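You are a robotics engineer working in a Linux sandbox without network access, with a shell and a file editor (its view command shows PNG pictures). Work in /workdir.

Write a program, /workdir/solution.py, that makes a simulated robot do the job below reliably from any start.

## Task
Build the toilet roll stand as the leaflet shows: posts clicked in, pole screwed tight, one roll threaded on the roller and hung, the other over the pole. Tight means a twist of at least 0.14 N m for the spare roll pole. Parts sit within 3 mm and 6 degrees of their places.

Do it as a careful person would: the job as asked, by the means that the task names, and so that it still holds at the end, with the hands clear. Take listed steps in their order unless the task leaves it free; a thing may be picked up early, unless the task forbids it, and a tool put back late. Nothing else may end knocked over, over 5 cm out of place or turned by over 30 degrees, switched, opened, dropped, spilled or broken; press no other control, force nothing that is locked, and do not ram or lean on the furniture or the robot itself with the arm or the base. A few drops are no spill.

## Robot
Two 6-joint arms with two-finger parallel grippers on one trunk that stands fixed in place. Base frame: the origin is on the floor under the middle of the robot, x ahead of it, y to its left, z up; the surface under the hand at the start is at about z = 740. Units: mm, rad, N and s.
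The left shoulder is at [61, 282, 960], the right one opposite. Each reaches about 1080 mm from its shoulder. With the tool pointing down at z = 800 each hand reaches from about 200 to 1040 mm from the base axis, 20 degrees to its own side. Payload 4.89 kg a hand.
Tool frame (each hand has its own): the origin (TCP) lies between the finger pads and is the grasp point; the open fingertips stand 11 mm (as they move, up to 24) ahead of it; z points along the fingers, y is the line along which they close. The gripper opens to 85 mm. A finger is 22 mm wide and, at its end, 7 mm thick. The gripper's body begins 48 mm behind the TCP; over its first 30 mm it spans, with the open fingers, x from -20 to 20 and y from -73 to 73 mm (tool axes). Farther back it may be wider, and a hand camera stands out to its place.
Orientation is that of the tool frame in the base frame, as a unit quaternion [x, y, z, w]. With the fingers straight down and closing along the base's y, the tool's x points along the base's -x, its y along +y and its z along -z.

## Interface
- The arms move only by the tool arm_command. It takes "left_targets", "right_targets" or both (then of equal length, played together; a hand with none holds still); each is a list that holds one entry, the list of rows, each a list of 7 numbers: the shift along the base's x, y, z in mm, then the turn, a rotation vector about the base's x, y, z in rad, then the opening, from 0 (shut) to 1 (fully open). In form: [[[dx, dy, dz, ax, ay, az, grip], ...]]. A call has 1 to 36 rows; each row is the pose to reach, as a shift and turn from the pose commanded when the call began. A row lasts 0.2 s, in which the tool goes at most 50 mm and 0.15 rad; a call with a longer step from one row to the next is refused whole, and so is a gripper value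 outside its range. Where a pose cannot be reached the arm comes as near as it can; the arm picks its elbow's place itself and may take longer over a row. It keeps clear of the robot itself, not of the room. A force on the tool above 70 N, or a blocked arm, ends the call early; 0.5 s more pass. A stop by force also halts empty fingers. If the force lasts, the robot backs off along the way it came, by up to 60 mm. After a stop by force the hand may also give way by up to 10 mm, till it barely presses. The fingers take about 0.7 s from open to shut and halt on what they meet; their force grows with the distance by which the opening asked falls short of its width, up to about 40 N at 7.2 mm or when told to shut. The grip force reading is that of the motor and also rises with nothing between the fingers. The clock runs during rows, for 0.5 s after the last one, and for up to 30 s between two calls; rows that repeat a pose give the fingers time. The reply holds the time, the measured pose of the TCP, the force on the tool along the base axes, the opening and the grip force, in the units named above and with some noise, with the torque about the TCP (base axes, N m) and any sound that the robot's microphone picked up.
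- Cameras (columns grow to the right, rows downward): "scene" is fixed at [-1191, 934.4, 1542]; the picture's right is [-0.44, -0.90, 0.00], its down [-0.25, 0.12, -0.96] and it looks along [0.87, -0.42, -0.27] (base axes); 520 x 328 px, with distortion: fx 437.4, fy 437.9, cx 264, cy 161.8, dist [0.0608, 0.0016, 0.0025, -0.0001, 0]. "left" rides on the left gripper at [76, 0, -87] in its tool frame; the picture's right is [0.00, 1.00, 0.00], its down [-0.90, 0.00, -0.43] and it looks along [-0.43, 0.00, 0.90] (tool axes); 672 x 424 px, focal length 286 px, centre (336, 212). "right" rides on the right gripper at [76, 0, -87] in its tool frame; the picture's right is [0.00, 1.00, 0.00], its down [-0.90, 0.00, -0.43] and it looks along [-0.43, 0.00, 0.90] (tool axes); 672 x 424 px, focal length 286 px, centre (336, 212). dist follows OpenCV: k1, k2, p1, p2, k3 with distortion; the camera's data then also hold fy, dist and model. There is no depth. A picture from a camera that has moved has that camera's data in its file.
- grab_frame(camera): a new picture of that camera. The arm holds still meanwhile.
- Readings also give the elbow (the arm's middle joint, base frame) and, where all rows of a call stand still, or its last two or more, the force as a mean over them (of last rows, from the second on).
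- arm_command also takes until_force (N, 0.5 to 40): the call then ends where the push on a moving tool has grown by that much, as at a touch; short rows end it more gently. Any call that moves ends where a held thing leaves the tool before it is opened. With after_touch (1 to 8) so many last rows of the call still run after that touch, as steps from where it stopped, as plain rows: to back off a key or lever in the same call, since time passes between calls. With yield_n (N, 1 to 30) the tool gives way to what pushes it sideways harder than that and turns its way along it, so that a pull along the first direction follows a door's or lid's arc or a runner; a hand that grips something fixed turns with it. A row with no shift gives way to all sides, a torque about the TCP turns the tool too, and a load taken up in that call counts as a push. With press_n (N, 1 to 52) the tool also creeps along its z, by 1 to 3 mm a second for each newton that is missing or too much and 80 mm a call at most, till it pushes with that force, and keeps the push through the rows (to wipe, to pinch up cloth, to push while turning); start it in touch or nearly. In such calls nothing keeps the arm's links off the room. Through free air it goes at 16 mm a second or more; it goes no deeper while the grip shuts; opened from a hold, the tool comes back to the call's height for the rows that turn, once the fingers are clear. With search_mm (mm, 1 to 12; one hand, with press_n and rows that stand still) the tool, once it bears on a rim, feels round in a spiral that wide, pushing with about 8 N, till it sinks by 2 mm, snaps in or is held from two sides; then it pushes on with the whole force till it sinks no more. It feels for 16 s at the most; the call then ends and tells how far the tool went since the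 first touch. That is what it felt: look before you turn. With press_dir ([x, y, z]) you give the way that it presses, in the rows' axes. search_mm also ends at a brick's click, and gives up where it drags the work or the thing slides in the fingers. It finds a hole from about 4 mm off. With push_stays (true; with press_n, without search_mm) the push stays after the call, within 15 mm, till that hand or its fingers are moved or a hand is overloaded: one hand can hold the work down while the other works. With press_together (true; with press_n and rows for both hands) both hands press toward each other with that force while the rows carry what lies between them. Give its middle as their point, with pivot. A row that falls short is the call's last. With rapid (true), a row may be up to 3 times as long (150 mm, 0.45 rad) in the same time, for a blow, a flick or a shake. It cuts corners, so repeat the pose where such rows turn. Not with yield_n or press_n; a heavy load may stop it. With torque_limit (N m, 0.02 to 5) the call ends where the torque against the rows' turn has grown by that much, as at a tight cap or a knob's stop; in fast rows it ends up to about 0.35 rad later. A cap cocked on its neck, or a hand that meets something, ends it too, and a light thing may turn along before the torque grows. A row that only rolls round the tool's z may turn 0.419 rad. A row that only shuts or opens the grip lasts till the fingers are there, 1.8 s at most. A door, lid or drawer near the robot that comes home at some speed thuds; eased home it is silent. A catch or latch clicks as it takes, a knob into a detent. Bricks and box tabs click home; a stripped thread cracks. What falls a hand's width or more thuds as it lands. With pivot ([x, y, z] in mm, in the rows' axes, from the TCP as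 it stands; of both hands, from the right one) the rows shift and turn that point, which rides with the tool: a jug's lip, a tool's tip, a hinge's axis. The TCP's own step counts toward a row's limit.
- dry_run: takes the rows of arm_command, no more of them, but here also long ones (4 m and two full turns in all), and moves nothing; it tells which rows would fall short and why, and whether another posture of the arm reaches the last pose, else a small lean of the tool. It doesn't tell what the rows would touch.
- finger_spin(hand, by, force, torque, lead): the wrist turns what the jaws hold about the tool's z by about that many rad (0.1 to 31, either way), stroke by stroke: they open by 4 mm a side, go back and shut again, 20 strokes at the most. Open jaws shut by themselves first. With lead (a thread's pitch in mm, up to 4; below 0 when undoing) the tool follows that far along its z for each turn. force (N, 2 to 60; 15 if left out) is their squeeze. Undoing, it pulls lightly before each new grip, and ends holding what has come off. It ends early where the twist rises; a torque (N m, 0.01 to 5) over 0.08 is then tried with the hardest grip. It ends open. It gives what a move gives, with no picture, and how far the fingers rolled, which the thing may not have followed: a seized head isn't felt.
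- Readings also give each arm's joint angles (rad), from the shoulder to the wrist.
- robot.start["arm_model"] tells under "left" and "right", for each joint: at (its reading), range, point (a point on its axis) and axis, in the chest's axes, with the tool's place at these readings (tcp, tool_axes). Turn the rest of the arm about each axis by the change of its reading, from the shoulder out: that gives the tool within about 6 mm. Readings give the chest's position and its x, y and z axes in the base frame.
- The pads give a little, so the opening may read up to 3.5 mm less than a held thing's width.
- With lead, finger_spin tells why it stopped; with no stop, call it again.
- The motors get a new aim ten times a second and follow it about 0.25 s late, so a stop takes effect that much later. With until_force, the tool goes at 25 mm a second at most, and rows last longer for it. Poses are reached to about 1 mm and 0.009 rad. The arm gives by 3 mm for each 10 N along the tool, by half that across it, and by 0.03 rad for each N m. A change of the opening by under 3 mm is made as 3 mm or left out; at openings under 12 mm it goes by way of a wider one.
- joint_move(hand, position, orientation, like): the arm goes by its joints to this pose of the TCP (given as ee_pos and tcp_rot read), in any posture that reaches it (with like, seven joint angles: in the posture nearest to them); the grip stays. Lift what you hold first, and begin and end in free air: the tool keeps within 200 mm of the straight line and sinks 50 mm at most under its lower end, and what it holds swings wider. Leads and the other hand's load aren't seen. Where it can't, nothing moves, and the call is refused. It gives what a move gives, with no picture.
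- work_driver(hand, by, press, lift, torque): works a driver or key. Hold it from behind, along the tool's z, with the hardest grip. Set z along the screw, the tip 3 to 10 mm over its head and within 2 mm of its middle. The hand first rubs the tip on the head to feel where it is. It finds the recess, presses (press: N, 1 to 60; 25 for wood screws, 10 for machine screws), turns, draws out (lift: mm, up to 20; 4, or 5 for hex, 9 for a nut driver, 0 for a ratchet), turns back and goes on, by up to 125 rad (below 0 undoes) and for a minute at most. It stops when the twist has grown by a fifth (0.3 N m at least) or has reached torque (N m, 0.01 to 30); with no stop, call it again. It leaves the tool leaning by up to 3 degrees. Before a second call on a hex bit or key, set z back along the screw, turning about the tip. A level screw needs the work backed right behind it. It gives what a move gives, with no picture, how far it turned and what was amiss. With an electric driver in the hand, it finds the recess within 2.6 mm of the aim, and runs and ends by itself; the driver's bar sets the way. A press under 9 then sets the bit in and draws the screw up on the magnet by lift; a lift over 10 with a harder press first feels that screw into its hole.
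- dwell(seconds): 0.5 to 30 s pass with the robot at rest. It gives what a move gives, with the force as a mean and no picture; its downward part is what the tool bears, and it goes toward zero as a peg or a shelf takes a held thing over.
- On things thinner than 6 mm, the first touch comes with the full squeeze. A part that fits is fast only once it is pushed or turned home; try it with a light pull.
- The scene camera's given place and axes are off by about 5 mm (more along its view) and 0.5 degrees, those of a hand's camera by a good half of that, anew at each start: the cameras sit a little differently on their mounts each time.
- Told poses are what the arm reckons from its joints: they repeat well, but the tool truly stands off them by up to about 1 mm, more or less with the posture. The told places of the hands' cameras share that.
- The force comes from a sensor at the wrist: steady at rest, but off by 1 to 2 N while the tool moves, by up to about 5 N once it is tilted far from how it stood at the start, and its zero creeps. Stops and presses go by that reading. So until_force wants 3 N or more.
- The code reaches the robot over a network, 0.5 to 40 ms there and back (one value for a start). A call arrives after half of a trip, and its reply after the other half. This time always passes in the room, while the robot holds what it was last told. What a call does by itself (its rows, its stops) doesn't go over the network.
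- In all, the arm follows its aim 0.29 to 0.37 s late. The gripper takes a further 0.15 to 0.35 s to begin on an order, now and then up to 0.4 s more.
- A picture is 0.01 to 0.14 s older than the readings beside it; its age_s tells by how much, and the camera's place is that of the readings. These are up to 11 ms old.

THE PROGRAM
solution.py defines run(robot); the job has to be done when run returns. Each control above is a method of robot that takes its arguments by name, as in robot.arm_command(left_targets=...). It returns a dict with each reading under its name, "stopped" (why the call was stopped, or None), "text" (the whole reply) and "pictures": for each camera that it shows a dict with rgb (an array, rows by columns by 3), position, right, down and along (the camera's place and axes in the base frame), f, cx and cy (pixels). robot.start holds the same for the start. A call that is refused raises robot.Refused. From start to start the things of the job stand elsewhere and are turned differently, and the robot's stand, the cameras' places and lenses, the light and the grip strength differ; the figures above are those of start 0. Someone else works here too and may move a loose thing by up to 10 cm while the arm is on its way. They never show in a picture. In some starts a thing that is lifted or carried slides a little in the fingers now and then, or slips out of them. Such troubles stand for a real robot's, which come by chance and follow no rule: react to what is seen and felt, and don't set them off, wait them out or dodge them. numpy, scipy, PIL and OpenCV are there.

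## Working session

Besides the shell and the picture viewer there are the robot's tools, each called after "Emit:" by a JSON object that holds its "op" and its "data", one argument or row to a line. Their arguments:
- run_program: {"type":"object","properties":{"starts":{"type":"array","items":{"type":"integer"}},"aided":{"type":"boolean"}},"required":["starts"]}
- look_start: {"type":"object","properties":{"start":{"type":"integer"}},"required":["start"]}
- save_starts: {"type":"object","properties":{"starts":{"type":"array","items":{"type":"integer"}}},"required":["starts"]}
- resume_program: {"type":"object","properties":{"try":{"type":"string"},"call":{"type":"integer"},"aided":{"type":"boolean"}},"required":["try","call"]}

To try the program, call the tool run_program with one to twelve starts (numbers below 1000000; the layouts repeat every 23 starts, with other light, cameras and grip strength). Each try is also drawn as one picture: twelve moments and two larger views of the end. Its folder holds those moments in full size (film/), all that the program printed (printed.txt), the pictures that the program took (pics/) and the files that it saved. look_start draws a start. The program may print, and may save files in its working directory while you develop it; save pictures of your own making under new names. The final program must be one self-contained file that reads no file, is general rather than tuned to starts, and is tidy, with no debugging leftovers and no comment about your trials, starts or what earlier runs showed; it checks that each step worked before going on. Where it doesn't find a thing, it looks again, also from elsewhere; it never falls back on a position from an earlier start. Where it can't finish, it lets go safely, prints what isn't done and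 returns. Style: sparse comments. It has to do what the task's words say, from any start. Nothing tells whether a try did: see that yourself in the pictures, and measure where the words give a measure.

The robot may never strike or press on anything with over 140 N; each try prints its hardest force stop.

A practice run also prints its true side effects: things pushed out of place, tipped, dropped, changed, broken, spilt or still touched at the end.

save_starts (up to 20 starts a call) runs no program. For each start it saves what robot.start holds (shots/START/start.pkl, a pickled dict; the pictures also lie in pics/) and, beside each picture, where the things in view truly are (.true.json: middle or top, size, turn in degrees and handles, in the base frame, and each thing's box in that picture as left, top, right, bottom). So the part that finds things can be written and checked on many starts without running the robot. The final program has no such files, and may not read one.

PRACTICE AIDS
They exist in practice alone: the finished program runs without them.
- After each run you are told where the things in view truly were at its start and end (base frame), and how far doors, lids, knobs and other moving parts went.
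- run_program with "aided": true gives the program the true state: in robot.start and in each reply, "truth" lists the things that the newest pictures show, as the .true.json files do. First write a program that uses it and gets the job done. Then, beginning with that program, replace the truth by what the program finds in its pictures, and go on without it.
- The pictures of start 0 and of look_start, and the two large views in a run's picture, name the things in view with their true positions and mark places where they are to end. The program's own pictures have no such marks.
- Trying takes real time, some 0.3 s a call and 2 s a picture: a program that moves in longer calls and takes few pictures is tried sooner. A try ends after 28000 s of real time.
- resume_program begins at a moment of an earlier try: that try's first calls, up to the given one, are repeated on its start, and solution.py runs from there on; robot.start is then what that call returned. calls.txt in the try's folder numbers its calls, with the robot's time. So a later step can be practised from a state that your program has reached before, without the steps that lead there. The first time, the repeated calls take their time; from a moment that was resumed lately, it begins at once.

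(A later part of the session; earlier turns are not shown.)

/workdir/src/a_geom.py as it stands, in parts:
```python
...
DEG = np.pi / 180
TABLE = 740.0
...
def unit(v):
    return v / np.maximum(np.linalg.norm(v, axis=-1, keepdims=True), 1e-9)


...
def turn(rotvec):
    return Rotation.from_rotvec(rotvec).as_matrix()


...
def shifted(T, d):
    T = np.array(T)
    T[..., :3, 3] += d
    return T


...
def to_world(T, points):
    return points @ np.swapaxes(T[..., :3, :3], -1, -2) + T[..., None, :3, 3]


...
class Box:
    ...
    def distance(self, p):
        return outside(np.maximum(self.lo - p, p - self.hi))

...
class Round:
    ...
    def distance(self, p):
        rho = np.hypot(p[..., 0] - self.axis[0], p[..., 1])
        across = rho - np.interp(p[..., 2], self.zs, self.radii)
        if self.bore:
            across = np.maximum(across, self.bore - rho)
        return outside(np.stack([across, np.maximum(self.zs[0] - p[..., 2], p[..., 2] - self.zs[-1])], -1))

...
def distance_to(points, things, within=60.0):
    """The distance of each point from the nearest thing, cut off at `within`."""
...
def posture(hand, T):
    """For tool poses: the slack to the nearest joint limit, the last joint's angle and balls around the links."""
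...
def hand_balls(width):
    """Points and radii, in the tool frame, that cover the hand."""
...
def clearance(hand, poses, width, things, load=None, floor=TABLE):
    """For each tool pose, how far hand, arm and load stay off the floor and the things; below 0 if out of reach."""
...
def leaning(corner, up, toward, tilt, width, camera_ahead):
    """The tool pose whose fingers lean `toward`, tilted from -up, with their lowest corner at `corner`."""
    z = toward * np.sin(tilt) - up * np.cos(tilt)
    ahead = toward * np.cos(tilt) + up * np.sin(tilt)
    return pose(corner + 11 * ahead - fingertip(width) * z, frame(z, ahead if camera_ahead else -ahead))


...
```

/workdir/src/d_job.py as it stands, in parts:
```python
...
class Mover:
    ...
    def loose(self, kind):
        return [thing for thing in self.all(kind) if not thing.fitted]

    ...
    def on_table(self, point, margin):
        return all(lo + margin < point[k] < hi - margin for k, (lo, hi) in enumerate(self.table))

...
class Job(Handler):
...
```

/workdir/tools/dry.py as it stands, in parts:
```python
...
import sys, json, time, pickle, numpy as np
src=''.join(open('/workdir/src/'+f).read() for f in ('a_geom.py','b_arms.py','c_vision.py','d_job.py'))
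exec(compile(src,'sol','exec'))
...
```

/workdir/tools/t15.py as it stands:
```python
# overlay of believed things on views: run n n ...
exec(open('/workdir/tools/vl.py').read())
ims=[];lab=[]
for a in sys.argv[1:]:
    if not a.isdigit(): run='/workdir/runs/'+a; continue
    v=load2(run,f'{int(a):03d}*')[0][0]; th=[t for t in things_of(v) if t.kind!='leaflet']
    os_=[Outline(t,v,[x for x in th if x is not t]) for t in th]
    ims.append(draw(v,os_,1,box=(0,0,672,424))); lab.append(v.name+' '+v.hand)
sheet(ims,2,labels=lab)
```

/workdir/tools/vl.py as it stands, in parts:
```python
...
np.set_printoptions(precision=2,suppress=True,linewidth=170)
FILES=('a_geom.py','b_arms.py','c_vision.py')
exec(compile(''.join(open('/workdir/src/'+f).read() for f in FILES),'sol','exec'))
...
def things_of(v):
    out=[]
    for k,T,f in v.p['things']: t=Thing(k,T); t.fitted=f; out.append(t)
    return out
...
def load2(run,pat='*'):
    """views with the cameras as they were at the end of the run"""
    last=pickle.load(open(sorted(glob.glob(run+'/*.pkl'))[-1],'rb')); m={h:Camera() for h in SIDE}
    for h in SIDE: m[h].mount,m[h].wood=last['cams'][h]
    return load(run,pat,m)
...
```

```bash
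cd /workdir && cat src/a_geom.py
```

```text
"""Builds the toilet roll stand: rosettes, posts, pole, hung roll, spare roll. Units: mm, rad, N."""
import functools
import itertools
from collections import namedtuple

import cv2
import numpy as np
from scipy import ndimage
from scipy.spatial.transform import Rotation

X, Y, Z = np.eye(3)
DEG = np.pi / 180
TABLE = 740.0
SIDE = {'left': 1.0, 'right': -1.0}


class Setback(Exception):
    """A step did not work out and may be tried again."""


# ---------------------------------------------------------------- poses

def unit(v):
    return v / np.maximum(np.linalg.norm(v, axis=-1, keepdims=True), 1e-9)


def heading(angle):
    return np.array([np.cos(angle), np.sin(angle), 0.0])


def bearing(v):
    return np.arctan2(v[1], v[0])


def turn(rotvec):
    return Rotation.from_rotvec(rotvec).as_matrix()


def rotvec(R):
    return Rotation.from_matrix(R).as_rotvec()


def frame(z, x):
    z = unit(z)
    x = unit(x - z * (x @ z))
    return np.c_[x, np.cross(z, x), z]


def pose(p=(0, 0, 0), R=np.eye(3)):
    T = np.eye(4)
    T[:3, :3], T[:3, 3] = R, p
    return T


def shifted(T, d):
    T = np.array(T)
    T[..., :3, 3] += d
    return T


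def backed(T, distance):
    return shifted(T, -distance * T[..., :3, 2])


def turned(T, rv, about):
    return shifted(pose(R=turn(rv)) @ shifted(T, -about), about)


def to_world(T, points):
    return points @ np.swapaxes(T[..., :3, :3], -1, -2) + T[..., None, :3, 3]


def to_local(T, points):
    return (points - T[:3, 3]) @ T[:3, :3]


def gap(A, B):
    """Distance and angle between two poses."""
    return np.linalg.norm(A[:3, 3] - B[:3, 3]), np.linalg.norm(rotvec(A[:3, :3] @ B[:3, :3].T))


def close(A, B, distance, angle):
    return np.less(gap(A, B), (distance, angle)).all()


def line(A, B, step=20.0, angle_step=0.1, winding=0):
    """Poses after A up to B. The turn about the vertical is kept apart, so that level things stay level."""
    D = B[:3, :3] @ A[:3, :3].T
    yaw = np.arctan2(D[1, 0] - D[0, 1], D[0, 0] + D[1, 1]) + 2 * np.pi * winding
    lean = rotvec(turn(-yaw * Z) @ D)
    way = B[:3, 3] - A[:3, 3]
    count = int(np.ceil(max(np.linalg.norm(way) / step, np.hypot(yaw, np.linalg.norm(lean)) / angle_step, 1)))
    t = np.arange(1, count + 1)[:, None] / count
    poses = np.tile(A, (count, 1, 1))
    poses[:, :3, :3] = turn(t * yaw * Z) @ turn(t * lean) @ A[:3, :3]
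    poses[:, :3, 3] += t * way
    return poses


# ---------------------------------------------------------------- shapes

def outside(excess):
    return np.linalg.norm(np.maximum(excess, 0), axis=-1) + np.minimum(excess.max(axis=-1), 0)


def spaced(a, b, step):
    return np.linspace(a, b, int(np.ceil(np.linalg.norm(np.subtract(b, a)) / step)) + 1)


def grid(xs, ys, z, step):
    x, y = np.meshgrid(*[np.arange(lo, hi + step / 2, step) for lo, hi in (xs, ys)], indexing='ij')
    return np.dstack([x, y, np.full(x.shape, z)])


def segment(a, b, step):
    """Points along an edge, clear of its ends, each with the edge's direction."""
    stops = spaced(a, b, step)
    return np.c_[(stops[1:] + stops[:-1]) / 2, np.tile(unit(np.subtract(b, a)), (len(stops) - 1, 1))]


def circle(centre, radius, step, axes=np.eye(3)):
    """Points on a circle, each with its tangent."""
    a = np.linspace(0, 2 * np.pi, 4 * int(np.ceil(np.pi / 2 * radius / step)), endpoint=False)
    outward = np.c_[np.cos(a), np.sin(a), 0 * a] @ axes.T
    return np.c_[centre + radius * outward, np.cross(axes[:, 2], outward)]


class Box:
    """A block; with `wall`, one that is open at the top."""

    def __init__(self, xs, ys, zs, wall=0.0):
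        self.lo, self.hi = np.array([sorted(xs), sorted(ys), sorted(zs)], float).T
        self.wall = wall

    def distance(self, p):
        return outside(np.maximum(self.lo - p, p - self.hi))

    def skin(self, step):
        grid = np.stack(np.meshgrid(*[spaced(a, b, step) for a, b in zip(self.lo, self.hi)]), -1).reshape(-1, 3)
        return grid[self.distance(grid) > -1e-6]

    def edges(self, eye, step):
        corners = np.array(list(itertools.product(*zip(self.lo, self.hi))))
        pairs = [(a, b) for a, b in itertools.combinations(corners, 2) if (a != b).sum() == 1]
        if self.wall:
            inner = corners[1::2] + self.wall * np.array([[1, 1, 0], [1, -1, 0], [-1, 1, 0], [-1, -1, 0]])
            pairs += [(inner[i], inner[k]) for i, k in ((0, 1), (1, 3), (3, 2), (2, 0))]
        return [segment(a, b, step) for a, b in pairs]


class Round:
    """A turned part along z, given by (z, radius) pairs."""

    def __init__(self, *profile, bore=0.0, x=0.0):
        self.profile, self.bore, self.axis = profile, bore, x * X
        self.zs, self.radii = np.array(profile, float).T

    def distance(self, p):
        rho = np.hypot(p[..., 0] - self.axis[0], p[..., 1])
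        across = rho - np.interp(p[..., 2], self.zs, self.radii)
        if self.bore:
            across = np.maximum(across, self.bore - rho)
        return outside(np.stack([across, np.maximum(self.zs[0] - p[..., 2], p[..., 2] - self.zs[-1])], -1))

    def skin(self, step):
        rings = [ring for a, b in zip(self.profile, self.profile[1:]) for ring in spaced(a, b, step)[1:]]
        rings += [(z, r) for z, outer in (self.profile[0], self.profile[-1]) for r in spaced(self.bore, outer, step)]
        return np.vstack([circle(self.axis + z * Z, r, step)[:, :3] for z, r in rings])

    def edges(self, eye, step):
        rings = [*self.profile, (self.zs[0], self.bore), (self.zs[-1], self.bore)]
        found, way = [circle(self.axis + z * Z, r, step) for z, r in rings], eye - self.axis
        for (z0, r0), (z1, r1) in zip(self.profile, self.profile[1:]):
            cosine = (r0 + (r1 - r0) * (way[2] - z0) / (z1 - z0)) / np.hypot(*way[:2])
            for sign in (1, -1) if abs(cosine) < 1 else ():
                side = heading(bearing(way) + sign * np.arccos(cosine))
                found.append(segment(self.axis + z0 * Z + r0 * side, self.axis + z1 * Z + r1 * side, step))
        return found


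class Ball:
    def __init__(self, z, radius):
        self.centre, self.radius = z * Z, radius

    def distance(self, p):
        return np.linalg.norm(p - self.centre, axis=-1) - self.radius

    def skin(self, step):
        return self.centre + self.radius * unit(Box((-9, 9), (-9, 9), (-9, 9)).skin(step))

    def edges(self, eye, step):
        way = eye - self.centre
        ratio = self.radius / np.linalg.norm(way)
        axes = frame(way, np.cross(way, X + 0.3 * Y))
        return [circle(self.centre + ratio ** 2 * way, self.radius * np.sqrt(1 - ratio ** 2), step, axes)]


class Wire:
    """Bare edges and their mirror images in y."""

    def __init__(self, *pairs):
        self.pairs = [np.array(pair) * [1, side, 1] for pair in pairs for side in (1, -1)]

    def distance(self, p):
        return np.full(p.shape[:-1], 99.0)

    def skin(self, step):
        return np.vstack(self.pairs)

    def edges(self, eye, step):
        return [segment(a, b, step / 3) for a, b in self.pairs]


BASE_TOP = TABLE + 20
SOCKETS, STUD = (-138.0, -2.0), 100.0
SOCKET_TOP, STUD_TOP, POST_SEAT, ROLLER_SEAT = 18.0, 14.0, 53.0, 90.0
POLE_HEIGHT, BALL = 154.0, 13.5
ROLL_RADIUS, ROLL_HALF, CORE, BARREL = 54.0, 51.0, 20.5, 11.5
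POST_DIP = 6 * DEG

# Each part's z is its axis; the base's x points to its stud.
SHAPES = {
    'base': [Box((-175, 175), (-70, 70), (-17.5, -1)), Round((0, 3.3), (STUD_TOP, 3.3), x=STUD)]
            + [Box((x - 8, x + 8), (-10.3, 10.3), (0, SOCKET_TOP), wall=2.8) for x in SOCKETS],
    'rosette': [Round((0, 27), (7.4, 27), (16, 17), bore=14)],
    'post': [Box((-4.7, 4.7), (-7, 7), (-50.7, -36)), Round((-36, 15), (-32.4, 15), (-27.6, 8), (24.4, 8)),
             Box((-5.6, 5.6), (-10.5, 10.5), (24.4, 32.5))]
            + [Box((-5.6, 5.6), (5 * side, 11 * side), (32.5, 50.5)) for side in (1, -1)],
    'pole': [Round((0, 11.2), (127.5, 11.2)), Ball(POLE_HEIGHT - BALL, BALL)],
    'roller': [Round((-60, BARREL), (60, BARREL)), Round((-76, 3), (-60, 3)), Round((60, 3), (76, 3))],
    'roll': [Round((-ROLL_HALF, 54.5), (-48, 55), (48, 55), (ROLL_HALF, 54.5), bore=CORE)],
    'rack': [Box((-85, 85), (-24, 24), (0, 19))],
    'rest': [Box((-50, 50), (-22, 22), (0, 7))]
            + [Box((40 * a, 49 * a), (14 * b, 20 * b), (7, 18)) for a in (1, -1) for b in (1, -1)],
    'leaflet': [Box((0, 1), (-210, 210), (0, 297))],
    'pads': [Wire([(-11, 42.8, -24), (-11, 42.8, 4)], [(-6, 42.8, 11), (6, 42.8, 11)],
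                  [(11, 44.2, -24), (11, 44.2, 6)], [(11, 49.4, -24), (11, 49.4, 6)],
                  [(11, 45, 7.5), (11, 48.6, 7.5)], [(11, 45, -26.5), (11, 48.6, -26.5)])],
}
SKINS = {kind: np.vstack([solid.skin(14.0) for solid in solids]) for kind, solids in SHAPES.items()}


class Thing:
    def __init__(self, kind, T):
        self.kind, self.T, self.solids, self.skin = kind, T, SHAPES[kind], SKINS[kind]
        self.size = np.linalg.norm(self.skin, axis=1).max()
        self.fitted = self.leaning = self.lost = self.put_back = False
        self.support = 0.0

    @property
    def at(self):
        return self.T[:3, 3]

    @property
    def axis(self):
        return self.T[:3, 2]

    @property
    def middle(self):
        return self.at + self.axis * {'pole': POLE_HEIGHT / 2, 'rosette': 8}.get(self.kind, 0)

    @property
    def lying(self):
        return abs(self.axis[2]) < 0.7

    @property
    def toppled(self):
        return self.axis[2] < 0 if self.kind == 'rosette' else self.lying

    @property
    def yaw(self):
        return bearing(self.axis if self.lying else self.T[:3, 0])

    @property
    def surface(self):
        return to_world(self.T, self.skin)

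    def distance(self, points):
        local = to_local(self.T, points)
        return np.min([solid.distance(local) for solid in self.solids], axis=0)


def alike(kind, T):
    """All poses in which a part looks as it does at T."""
    count = 2 if kind == 'post' else 24
    spins = [pose(R=turn(a * Z)) for a in np.arange(count) * 2 * np.pi / count]
    flips = [pose(), pose(R=turn(np.pi * X))] if kind in ('roll', 'roller') else [pose()]
    return np.array([T @ flip @ spin for flip in flips for spin in spins])


def resting(kind, xy, yaw=0.0, toppled=False, level=TABLE):
    """The pose of a thing at rest. Toppled, a rosette is upside down and other parts lie along yaw."""
    if kind in ('post', 'roller') or (toppled and kind in ('pole', 'roll')):
        height = {'post': 11.3, 'pole': 11.0, 'roller': BARREL, 'roll': 54.5}[kind]
        rise = {'post': -np.tan(POST_DIP), 'pole': (BALL - 11) / 140}.get(kind, 0.0)
        R = frame(heading(yaw) + rise * Z, Z)
        return pose([*xy, level + height] - (kind == 'pole') * POLE_HEIGHT / 2 * heading(yaw), R)
    height = {'base': BASE_TOP - TABLE, 'roll': ROLL_HALF, 'rosette': 16 * toppled, 'leaflet': 5}.get(kind, 0)
    lean = {'rosette': np.pi * toppled, 'leaflet': 30 * DEG}.get(kind, 0)
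    return pose([*xy, level + height], turn(yaw * Z) @ turn(lean * Y))


def distance_to(points, things, within=60.0):
    """The distance of each point from the nearest thing, cut off at `within`."""
    d = np.full(points.shape[:-1], within, float)
    for thing in things:
        near = np.linalg.norm(points - thing.at, axis=-1) < thing.size + within
        if near.any():
            d[near] = np.minimum(d[near], thing.distance(points[near]))
    return d


def propped(thing, others):
    """The thing as it comes to lie, flat or leaning, when it is put down where it is among the others."""
    flat = Thing(thing.kind, resting(thing.kind, thing.middle[:2], thing.yaw, thing.toppled))
    if distance_to(flat.surface, others).min() > -2:
        return flat
    tips = spaced(-0.8, 0.8, 0.04)[:, None] * flat.T[:3, 1] if flat.lying else np.zeros((1, 3))
    if thing.kind == 'rosette':
        tips = grid((-0.8, 0.8), (-0.8, 0.8), 0, 0.1).reshape(-1, 3)
    poses = np.array([turned(flat.T, tip, flat.middle) for tip in tips])
    points = to_world(poses, flat.skin)
    rises = TABLE - points[..., 2].min(1)
    for _ in range(14):
        rises -= np.minimum(distance_to(points + rises[:, None, None] * Z, others, 1).min(1), 0) * 1.1
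    best = np.argmin(rises + 2 * np.linalg.norm(tips, axis=1))
    flat.T, flat.leaning = shifted(poses[best], rises[best] * Z), np.linalg.norm(tips[best]) > 0.01
    return flat


# ---------------------------------------------------------------- the arm

def shoulder(hand):
    return np.array([60.0, 420.0 * SIDE[hand], 960.0])


def posture(hand, T):
    """For tool poses: the slack to the nearest joint limit, the last joint's angle and balls around the links."""
    side, z = SIDE[hand], T[:, :3, 2]
    wrist = T[:, :3, 3] - 242 * z - shoulder(hand)
    radius = np.maximum(np.hypot(wrist[:, 0], wrist[:, 1]), 140)
    swing = np.arctan2(wrist[:, 1], wrist[:, 0]) + side * np.arcsin(132.7 / radius)
    out = np.c_[np.cos(swing), np.sin(swing), 0 * swing]
    across = np.cross(Z, out)
    link = np.cross(z, across)
    spread, link = np.linalg.norm(link, axis=1), unit(link)
    inner = wrist - 100 * link
    u, v = (inner * out).sum(1), inner[:, 2]
    bend = np.arccos(np.clip((u * u + v * v - 425 ** 2 - 392 ** 2) / (2 * 425 * 392), -1, 1))
    lift = np.arctan2(u, v) - np.arctan2(392 * np.sin(bend), 425 + 392 * np.cos(bend))
    pitch = lift + bend + np.arctan2(link[:, 2], (link * out).sum(1))
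    spin = np.arctan2((T[:, :3, 1] * link).sum(1), -(T[:, :3, 0] * link).sum(1))
    slack = np.min([bend - 0.22, 2.6 - bend, 3.0 - abs(spin), spread - 0.3, 4.6 - pitch, pitch + 1.0,
                    1.0 - abs(swing), lift + 1.0], axis=0)
    forearm = u[:, None] * out + v[:, None] * Z
    elbow = 425 * (np.sin(lift)[:, None] * out + np.cos(lift)[:, None] * Z)
    balls = [wrist, inner, (inner + forearm) / 2] + [forearm + t * (elbow - forearm) for t in (0, 0.15, 0.3, 0.5)]
    return slack, spin, np.stack(balls, 1) + shoulder(hand)


LINK_RADIUS = 68.0


def fingertip(width):
    """How far the fingertips stand ahead of the TCP."""
    return np.sqrt(57.15 ** 2 - (width / 2 - 4.9) ** 2) - 32.04


def hand_balls(width):
    """Points and radii, in the tool frame, that cover the hand."""
    tip, pad, knuckle = fingertip(width), width / 2, 63 + width / 8.5
    half = [(x, pad + y, tip - back, 0) for x in (-11, 0, 11)
            for back, thick in ((0, 7), (10, 14), (19, 14), (28, 14), (37, 16)) for y in (0, thick)]
    for x in (-12, 12):
        half += [(x, y, tip - 54, 8) for y in (pad + 10, pad + 24)]
        half += [(x, (pad + 16 + knuckle) / 2, tip / 2 - 55, 8), (x, knuckle - 8, -56, 9), (x, knuckle - 8, -74, 9)]
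    half += [(0, 12, -68, 22), (0, 36, -68, 22), (-42, 14, -102, 24)]
    middle = [(0, 0, z, 47) for z in (-105, -135, -165, -195)] + [(76, 0, -94, 24), (55, 0, -110, 22)]
    balls = np.vstack([half, np.array(half) * [1, -1, 1, 1], middle])
    return balls[:, :3], balls[:, 3]


def clearance(hand, poses, width, things, load=None, floor=TABLE):
    """For each tool pose, how far hand, arm and load stay off the floor and the things; below 0 if out of reach."""
    slack, _, links = posture(hand, poses)
    points, radii = hand_balls(width)
    if load is not None:
        points, radii = np.vstack([points, load]), np.r_[radii, np.zeros(len(load))]
    points = np.concatenate([to_world(poses, points), links], axis=1)
    radii = np.r_[radii, np.full(links.shape[1], LINK_RADIUS)]
    room = np.minimum(distance_to(points, things, LINK_RADIUS + 40), points[..., 2] - floor) - radii
    return np.where(slack > 0, room.min(axis=1), -100.0)


def route(hand, start, goal, width, things, load=None):
    """A free path as a list of (pose, winding), or None. It keeps a wide berth except close to its ends."""
    ends = np.array([start, goal])
    at_ends = clearance(hand, ends, width, things, load) - 1

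    def link(A, B):
        for winding in (0, 1, -1) if gap(A, B)[1] > 0.05 else (0,):
            leg = line(A, B, winding=winding)
            slack, spin, _ = posture(hand, np.concatenate([[A], leg]))
            if slack[1:].min() > 0 and abs(np.diff(spin)).max() < 1:
                away = np.linalg.norm(leg[:, None, :3, 3] - ends[:, :3, 3], axis=-1)
                wanted = np.minimum((at_ends + 0.12 * away).min(axis=1), 16)
                return winding if (clearance(hand, leg, width, things, load) >= wanted).all() else None
        return None

    def shortened(stops):
        legs, i = [], 0
        while i < len(stops) - 1:
            tried = ((j, link(stops[i], stops[j])) for j in range(len(stops) - 1, i, -1))
            i, winding = next((pair for pair in tried if pair[1] is not None), (0, None))
            if winding is None:
                return None
            legs.append((stops[i], winding))
        return legs

    for height in (0, 860, 900, 950, 1000, 1060, 1130):
        legs = shortened([start] + [shifted(T, (height - T[2, 3]) * Z) for T in ends if T[2, 3] < height] + [goal])
        if legs:
            return legs
    chance, trees = np.random.default_rng(1), ([[start]], [[goal]])
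    for attempt in range(1500):
        side = attempt % 2
        branch = trees[side][int(len(trees[side]) * chance.random() ** 2)]
        tip = branch[-1]
        way = chance.normal(0, 60, 3) + 50 * Z + 40 * unit(shoulder(hand) - tip[:3, 3])
        node = shifted(turned(tip, chance.choice([0, 1]) * chance.normal(0, 0.7) * Z, tip[:3, 3]), way)
        if link(tip, node) is not None:
            trees[side].append(branch + [node])
            for other in trees[1 - side][-3:] + trees[1 - side][:1]:
                if link(node, other[-1]) is not None:
                    legs = shortened((branch + [node] + other[::-1])[::1 - 2 * side])
                    if legs:
                        return legs
    return None


# ---------------------------------------------------------------- grips

STAND_OFF, LIFT, RETREAT = 75.0, 35.0, 50.0

# G: the tool in the part's frame once shut. twist: how far shutting turns the part about the vertical.
Grip = namedtuple('Grip', 'G width opening cost twist', defaults=(0.0,))
Plan = namedtuple('Plan', 'hand grip goal cost')


def leaning(corner, up, toward, tilt, width, camera_ahead):
    """The tool pose whose fingers lean `toward`, tilted from -up, with their lowest corner at `corner`."""
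    z = toward * np.sin(tilt) - up * np.cos(tilt)
    ahead = toward * np.cos(tilt) + up * np.sin(tilt)
    return pose(corner + 11 * ahead - fingertip(width) * z, frame(z, ahead if camera_ahead else -ahead))


def lead(tilt, depth):
    """How far the middle of the pads' sunk part lies ahead of their lowest corner."""
    return min(11.0, depth / np.tan(2 * tilt + 1e-6))


def around(count):
    return [heading(a) for a in np.arange(count) * 2 * np.pi / count]


def rosette_grips(upturned=False):
    if upturned:
        return [Grip(leaning(13 * Z - 2 * way, -Z, way, tilt * DEG, 54, True), 54, 72, 0)
                for tilt in (56, 62, 67) for way in around(24)]
    return [Grip(leaning(1.8 * Z - lead(tilt, 3) * way, Z, way, tilt, 54, ahead), 54, opening,
                 tilt + 0.3 * ahead + (opening < 70) * 0.5)
            for tilt in np.array([0, 25, 38, 50]) * DEG for way in around(24) for ahead in (False, True)
            for opening in (76, 65)]


def post_grips():
    return [Grip(leaning(Z - 7.5 * X, X, -Z, tilt * DEG, 16, True), 16, opening, cost + (opening < 30) * 0.5)
            for tilt, cost in ((45, 0), (38, 0.3), (53, 0.4)) for opening in (38, 27)]


def roller_grips():
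    return [Grip(leaning(63.5 * end * Z - 8.1 * X, X, -end * Z, 12 * DEG, 23, False), 23, opening, (opening < 40) * 0.5)
            for end in (1, -1) for opening in (45, 35)]


def pole_grips(pole):
    if pole.axis[2] < 0.7:
        return [Grip(leaning(96 * Z - 7.5 * X, X, -Z, tilt * DEG, 24, True), 24, 46, cost)
                for tilt, cost in ((45, 0), (55, 0.3))]
    return ([Grip(leaning(123 * Z - 11 * way, Z, way, 0, 27, False), 27, 50, 0) for way in around(24)]
            + [Grip(leaning(84 * Z - 3 * way, Z, way, tilt, 24, False), 24, 50, tilt + 1)
               for tilt in np.array([32, 45]) * DEG for way in around(24)])


def roll_grips(leans=((0, 22), (22, 20), (36, 17), (48, 13))):
    """One finger in the core and one outside; leans holds each tilt with the depth that fits it."""
    grips = []
    for tilt, depth in leans:
        slope = np.tan(tilt * DEG + 1e-6)
        behind, before = depth * slope, min(22 * np.cos(tilt * DEG), depth / slope)
        inner = np.sqrt(CORE ** 2 - ((behind + before) / 2) ** 2)
        width = ROLL_RADIUS - inner - 2.6
        for up, side, sense, ahead in itertools.product((Z, -Z), around(24), (1, -1), (False, True)):
            way = sense * np.cross(Z, side)
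            corner = (ROLL_HALF - depth) * up + (inner + ROLL_RADIUS) / 2 * side - (before - behind) / 2 * way
            G = leaning(corner, up, way, tilt * DEG, width, ahead)
            grips.append(Grip(G, width, width + 15, tilt * DEG + 0.3 * ahead + 2 * (tilt > 40)))
    return grips


def rod_grips(rod):
    """Grips for merely moving a lying post, pole or roller; askew ones turn it as they shut."""
    width, station = {'post': (16, -2), 'pole': (24, 70), 'roller': (23, 0)}[rod.kind]
    point = (rod.at + station * rod.axis) * [1, 1, 0] + (TABLE + 3.3) * Z
    point[2] = max(point[2], (rod.at + station * rod.axis)[2] - 8.5)
    grips = []
    for tilt, twist, sense, ahead in itertools.product(np.array([0, 25, 40, 52]) * DEG, (0, 15, -15, 30, -30, 42, -42),
                                                       (1, -1), (False, True)):
        way = sense * heading(bearing(rod.axis) + twist * DEG)
        tool = leaning(point - lead(tilt, 8) * way, Z, way, tilt, width, ahead)
        G = np.linalg.inv(turned(rod.T, twist * DEG * Z, tool_grip_point(tool, width))) @ tool
        for extra, cost in ((22, 0), (12, 0.5)):
            grips.append(Grip(G, width, width + extra + 0.7 * abs(twist), tilt + abs(twist) / 15 + cost, twist * DEG))
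    return grips


def moving_grips(part):
    if part.kind == 'rosette':
        return rosette_grips(part.toppled)
    if part.kind == 'roll':
        return roll_grips()
    return rod_grips(part) if part.lying else pole_grips(part)


def set_downs(part, T):
    """The poses to let a part go in so that it ends at T. An upturned rosette is stood on its edge to fall flat."""
    if part.kind == 'rosette' and part.toppled:
        tipped = [turned(T, 58 * DEG * np.cross(Z, way), T[:3, 3] + 27 * way) for way in around(24)]
        return np.vstack([alike('rosette', T) for T in tipped])
    return alike(part.kind, T)


def tool_grip_point(tool, width):
    return tool[:3, 3] + (fingertip(width) - 9) * tool[:3, 2]


def grip_pose(T, grip):
    tool = T @ grip.G
    return turned(tool, grip.twist * Z, tool_grip_point(tool, grip.width)) if grip.twist else tool


def strain(slack):
    return np.where(slack > 0.05, 4 * np.maximum(0.5 - slack, 0), np.inf)


def plan_move(part, grips, goals, rise, others, hands=SIDE, extra=None):
    """The best hand, grip and goal for taking the part and lowering it from `rise` above a goal, or None."""
    picks = np.array([grip_pose(part.T, grip) for grip in grips])
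    options = []
    for hand in hands:
        slack = np.min([posture(hand, T)[0] for T in (picks, backed(picks, STAND_OFF), shifted(picks, LIFT * Z))], 0)
        costs = strain(slack) + [grip.cost for grip in grips]
        for i in np.flatnonzero(np.isfinite(costs) & (abs(picks[:, 2, 1]) < 0.12) & (picks[:, 2, 2] < -0.3)):
            places = goals @ grips[i].G
            level = np.flatnonzero((abs(places[:, 2, 1]) < 0.12) & (places[:, 2, 2] < -0.3))
            places = places[level]
            slack = np.minimum(posture(hand, places)[0], posture(hand, shifted(places, rise * Z))[0])
            options += [(costs[i] + cost, hand, i, k) for k, cost in zip(level, strain(slack)) if np.isfinite(cost)]
    options.sort()
    pick_room, best = {}, None
    for cost, hand, i, k in options:
        if best and cost >= best.cost:
            break
        grip, place = grips[i], goals[k] @ grips[i].G
        if (hand, i) not in pick_room:
            way_in = np.array([backed(picks[i], d) for d in (0, 20, 45, STAND_OFF)] + [shifted(picks[i], LIFT * Z)])
            snug = clearance(hand, way_in[:2], grip.opening, [part]).min() < 0.8
            way_in = shifted(way_in, 2.5 * Z)
            pick_room[hand, i] = -1 if snug else clearance(hand, way_in, grip.opening, others, floor=0).min()
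        room = pick_room[hand, i]
        if room > 3:
            way_out = np.array([shifted(place, d * Z) for d in (6, rise)] + [backed(place, d) for d in (20, RETREAT)])
            if clearance(hand, way_out, grip.width + 14, []).min() > 1:
                room = min(room, clearance(hand, way_out, grip.width + 14, others, floor=0).min() + 3)
                cost += max(0, 14 - room) / 8
                if room > 3 and (not best or cost < best.cost) and (not extra or extra(hand, grip)):
                    best = Plan(hand, grip, goals[k], cost)
    return best
```

```bash
cd /workdir && export OMP_NUM_THREADS=1 && python tools/t15.py 022_start65 1 2 && cat > tools/t30.py <<'E'
import sys
exec(open('/workdir/tools/vl.py').read().replace("'c_vision.py')","'c_vision.py','d_job.py')"))
v=load2('/workdir/runs/022_start65','003*')[0][0]
class R: start={}
j=Job(R()); j.things=things_of(v); j.table=v.p['table']
for t in j.things: print(t.kind,t.at,t.axis,np.degrees(t.yaw),t.fitted)
print(j.table)
part=j.loose('post')[0]
others=j.others(part)
for o in others: print(o.kind, distance_to(part.surface,[o],200).min())
ways=[sign * unit(np.cross(Z, part.axis)) for sign in (1, -1)]
for way,d in itertools.product(ways,(60,30)):
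    print(way,d,[distance_to(part.surface + share * d * way, others, 30).min() for share in (0.5, 1)], j.on_table(part.middle+d*way,60))
E
python tools/t30.py
```

```text
roll [1016.64 -677.38  791.  ] [0. 0. 1.] 1.9067664916873268e-11 False
roll [ 858.1  -351.46  791.  ] [0. 0. 1.] 3.018504769439599e-11 False
leaflet [1070.98 -278.41  745.  ] [ 0.49 -0.08  0.87] -8.703706254164919 False
base [ 821.37 -166.21  760.  ] [0. 0. 1.] 170.23170273013443 False
pole [880.69  61.1  760.  ] [0. 0. 1.] 0.0 False
rack [882.14 121.37 740.  ] [0. 0. 1.] 89.9813353903025 False
rosette [ 823.34 -166.55  760.  ] [0. 0. 1.] -84.76829726986557 True
rosette [ 957.37 -189.62  760.  ] [0. 0. 1.] -24.76829726986559 True
post [ 957.37 -189.62  813.  ] [0. 0. 1.] 170.23170273013446 True
post [1084.56  -73.66  751.3 ] [ 0.01  0.99 -0.1 ] 89.64206590630494 False
roller [ 811.11 -565.13  751.5 ] [-0.83  0.55  0.  ] 146.47279237953856 False
rest [ 655.82 -480.65  740.  ] [0. 0. 1.] 90.07969365790377 False
[[570.0, 1325.0], [-855.0, 450.0]]
roll 200.0
roll 200.0
leaflet 1.7781025646467108
base 66.0038076451452
pole 199.58502272158984
rack 177.88451494124087
rosette 200.0
rosette 109.70583112496497
post 122.89559801666368
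roller 200.0
rest 200.0
[-1.    0.01  0.  ] 60 [np.float64(29.008272246887618), np.float64(11.861098532727885)] True
[-1.    0.01  0.  ] 30 [np.float64(15.74056378587665), np.float64(29.008272246887618)] True
[ 1.   -0.01 -0.  ] 60 [np.float64(-0.3922951334249003), np.float64(19.906878715704938)] True
[ 1.   -0.01 -0.  ] 30 [np.float64(-0.47494080635985547), np.float64(-0.3922951334249003)] True
```

View /workdir/v/a.png

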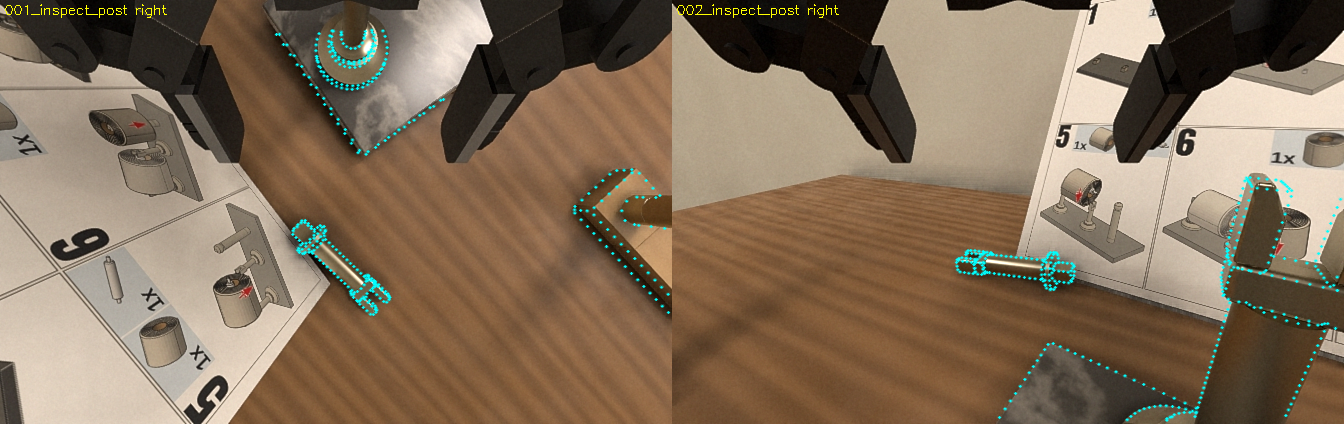

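```bash
cd /workdir && export OMP_NUM_THREADS=1 && cat >> tools/t30.py <<'E'
station,radius=14,8
top=part.at+station*part.axis+radius*Z; way=ways[0]; print(top)
for skew in (0,0.4,0.8):
  for tilt in (40,52,62,70,76):
    for ahead in (0,1):
      for depth in (4,9):
        for behind in range(6,45,4):
            s=leaning(top - behind * way - depth * Z, Z, turn(skew * Z) @ -way, tilt*DEG, 0, ahead)
            P=np.array([s,shifted(s,40*Z)])
            big=clearance('right',P,0,[part])
            pts,r=hand_balls(0); w=to_world(s,pts); own=(part.distance(w)-r).min()
            if own>0.5:
                print(skew,tilt,ahead,depth,behind,'slack',posture('right',P)[0],'oth',(distance_to(w,others)-r).min().round(1),'floor',(w[:,2]-r-TABLE).min().round(1),big); break
E
python tools/t30.py | tail -60
```

```text
leaflet 1.7781025646467108
base 66.0038076451452
pole 199.58502272158984
rack 177.88451494124087
rosette 200.0
rosette 109.70583112496497
post 122.89559801666368
roller 200.0
rest 200.0
[-1.    0.01  0.  ] 60 [np.float64(29.008272246887618), np.float64(11.861098532727885)] True
[-1.    0.01  0.  ] 30 [np.float64(15.74056378587665), np.float64(29.008272246887618)] True
[ 1.   -0.01 -0.  ] 60 [np.float64(-0.3922951334249003), np.float64(19.906878715704938)] True
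[ 1.   -0.01 -0.  ] 30 [np.float64(-0.47494080635985547), np.float64(-0.3922951334249003)] True
[1084.65  -59.73  757.84]
0 40 0 4 10 slack [-0.22 -0.22] oth 6.9 floor 13.8 [-100. -100.]
0 40 0 9 14 slack [-0.22 -0.22] oth 5.1 floor 8.8 [-100. -100.]
0 40 1 4 10 slack [-0.22 -0.22] oth 6.9 floor 13.8 [-100. -100.]
0 40 1 9 14 slack [-0.22 -0.22] oth 5.1 floor 8.8 [-100. -100.]
0 52 0 4 10 slack [-0.22 -0.22] oth 10.2 floor 11.8 [-100. -100.]
0 52 0 9 18 slack [-0.22 -0.22] oth 4.7 floor 6.8 [-100. -100.]
0 52 1 4 10 slack [-0.22 -0.22] oth 10.2 floor 13.8 [-100. -100.]
0 52 1 9 18 slack [-0.22 -0.22] oth 4.7 floor 8.8 [-100. -100.]
0 62 0 4 14 slack [-0.22 -0.22] oth 9.1 floor -11.7 [-100. -100.]
0 62 0 9 26 slack [-0.22 -0.22] oth 4.8 floor -16.7 [-100. -100.]
0 62 1 4 14 slack [-0.22 -0.22] oth 9.1 floor 13.8 [-100. -100.]
0 62 1 9 26 slack [-0.22 -0.22] oth 4.8 floor 8.8 [-100. -100.]
0 70 0 4 18 slack [-0.22 -0.22] oth 6.4 floor -30.6 [-100. -100.]
0 70 0 9 34 slack [-0.22 -0.22] oth -0.3 floor -35.6 [-100. -100.]
0 70 1 4 18 slack [-0.22 -0.22] oth 6.4 floor 4.1 [-100. -100.]
0 70 1 9 34 slack [-0.22 -0.22] oth -0.3 floor -0.9 [-100. -100.]
0 76 0 4 26 slack [-0.22 -0.22] oth 5.1 floor -44.5 [-100. -100.]
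0 76 1 4 26 slack [-0.22 -0.22] oth 5.1 floor -9.5 [-100. -100.]
0.4 40 0 4 10 slack [-0.22 -0.22] oth 10.2 floor 13.8 [-100. -100.]
0.4 40 0 9 18 slack [-0.22 -0.22] oth 3.0 floor 8.8 [-100. -100.]
0.4 40 1 4 10 slack [-0.22 -0.22] oth 10.2 floor 13.8 [-100. -100.]
0.4 40 1 9 18 slack [-0.22 -0.22] oth 3.0 floor 8.8 [-100. -100.]
0.4 52 0 4 10 slack [-0.22 -0.22] oth -4.6 floor 11.8 [-100. -100.]
0.4 52 0 9 22 slack [-0.22 -0.22] oth -7.4 floor 6.8 [-100. -100.]
0.4 52 1 4 10 slack [-0.22 -0.22] oth 10.3 floor 13.8 [-100. -100.]
0.4 52 1 9 22 slack [-0.22 -0.22] oth 2.0 floor 8.8 [-100. -100.]
0.4 62 0 4 14 slack [-0.22 -0.22] oth -14.6 floor -11.7 [-100. -100.]
0.4 62 0 9 22 slack [-0.22 -0.22] oth -13.3 floor -16.7 [-100. -100.]
0.4 62 1 4 14 slack [-0.22 -0.22] oth 3.1 floor 13.8 [-100. -100.]
0.4 62 1 9 22 slack [-0.22 -0.22] oth -1.7 floor 8.8 [-100. -100.]
0.4 70 0 4 18 slack [-0.22 -0.22] oth -15.3 floor -30.6 [-100. -100.]
0.4 70 1 4 18 slack [-0.22 -0.22] oth -14.8 floor 4.1 [-100. -100.]
0.4 76 0 4 22 slack [-0.22 -0.22] oth -14.5 floor -44.5 [-100. -100.]
0.4 76 1 4 22 slack [-0.22 -0.22] oth -22.5 floor -9.5 [-100. -100.]
0.8 40 0 4 14 slack [-0.22 -0.22] oth 6.6 floor 13.8 [-100. -100.]
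0.8 40 0 9 22 slack [-0.22 -0.22] oth 1.7 floor 8.8 [-100. -100.]
0.8 40 1 4 14 slack [-0.22 -0.22] oth 6.6 floor 13.8 [-100. -100.]
0.8 40 1 9 22 slack [-0.22 -0.22] oth 1.7 floor 8.8 [-100. -100.]
0.8 52 0 4 14 slack [-0.22 -0.22] oth -8.6 floor 11.8 [-100. -100.]
0.8 52 0 9 22 slack [-0.22 -0.22] oth -8.3 floor 6.8 [-100. -100.]
0.8 52 1 4 14 slack [-0.22 -0.22] oth -8.6 floor 13.8 [-100. -100.]
0.8 52 1 9 22 slack [-0.22 -0.22] oth -8.3 floor 8.8 [-100. -100.]
0.8 62 0 4 14 slack [-0.22 -0.22] oth -41.7 floor -11.7 [-100. -100.]
0.8 62 0 9 34 slack [-0.22 -0.22] oth -22.9 floor -16.7 [-100. -100.]
0.8 62 1 4 14 slack [-0.22 -0.22] oth -41.7 floor 13.8 [-100. -100.]
0.8 62 1 9 34 slack [-0.22 -0.22] oth -22.9 floor 8.8 [-100. -100.]
```

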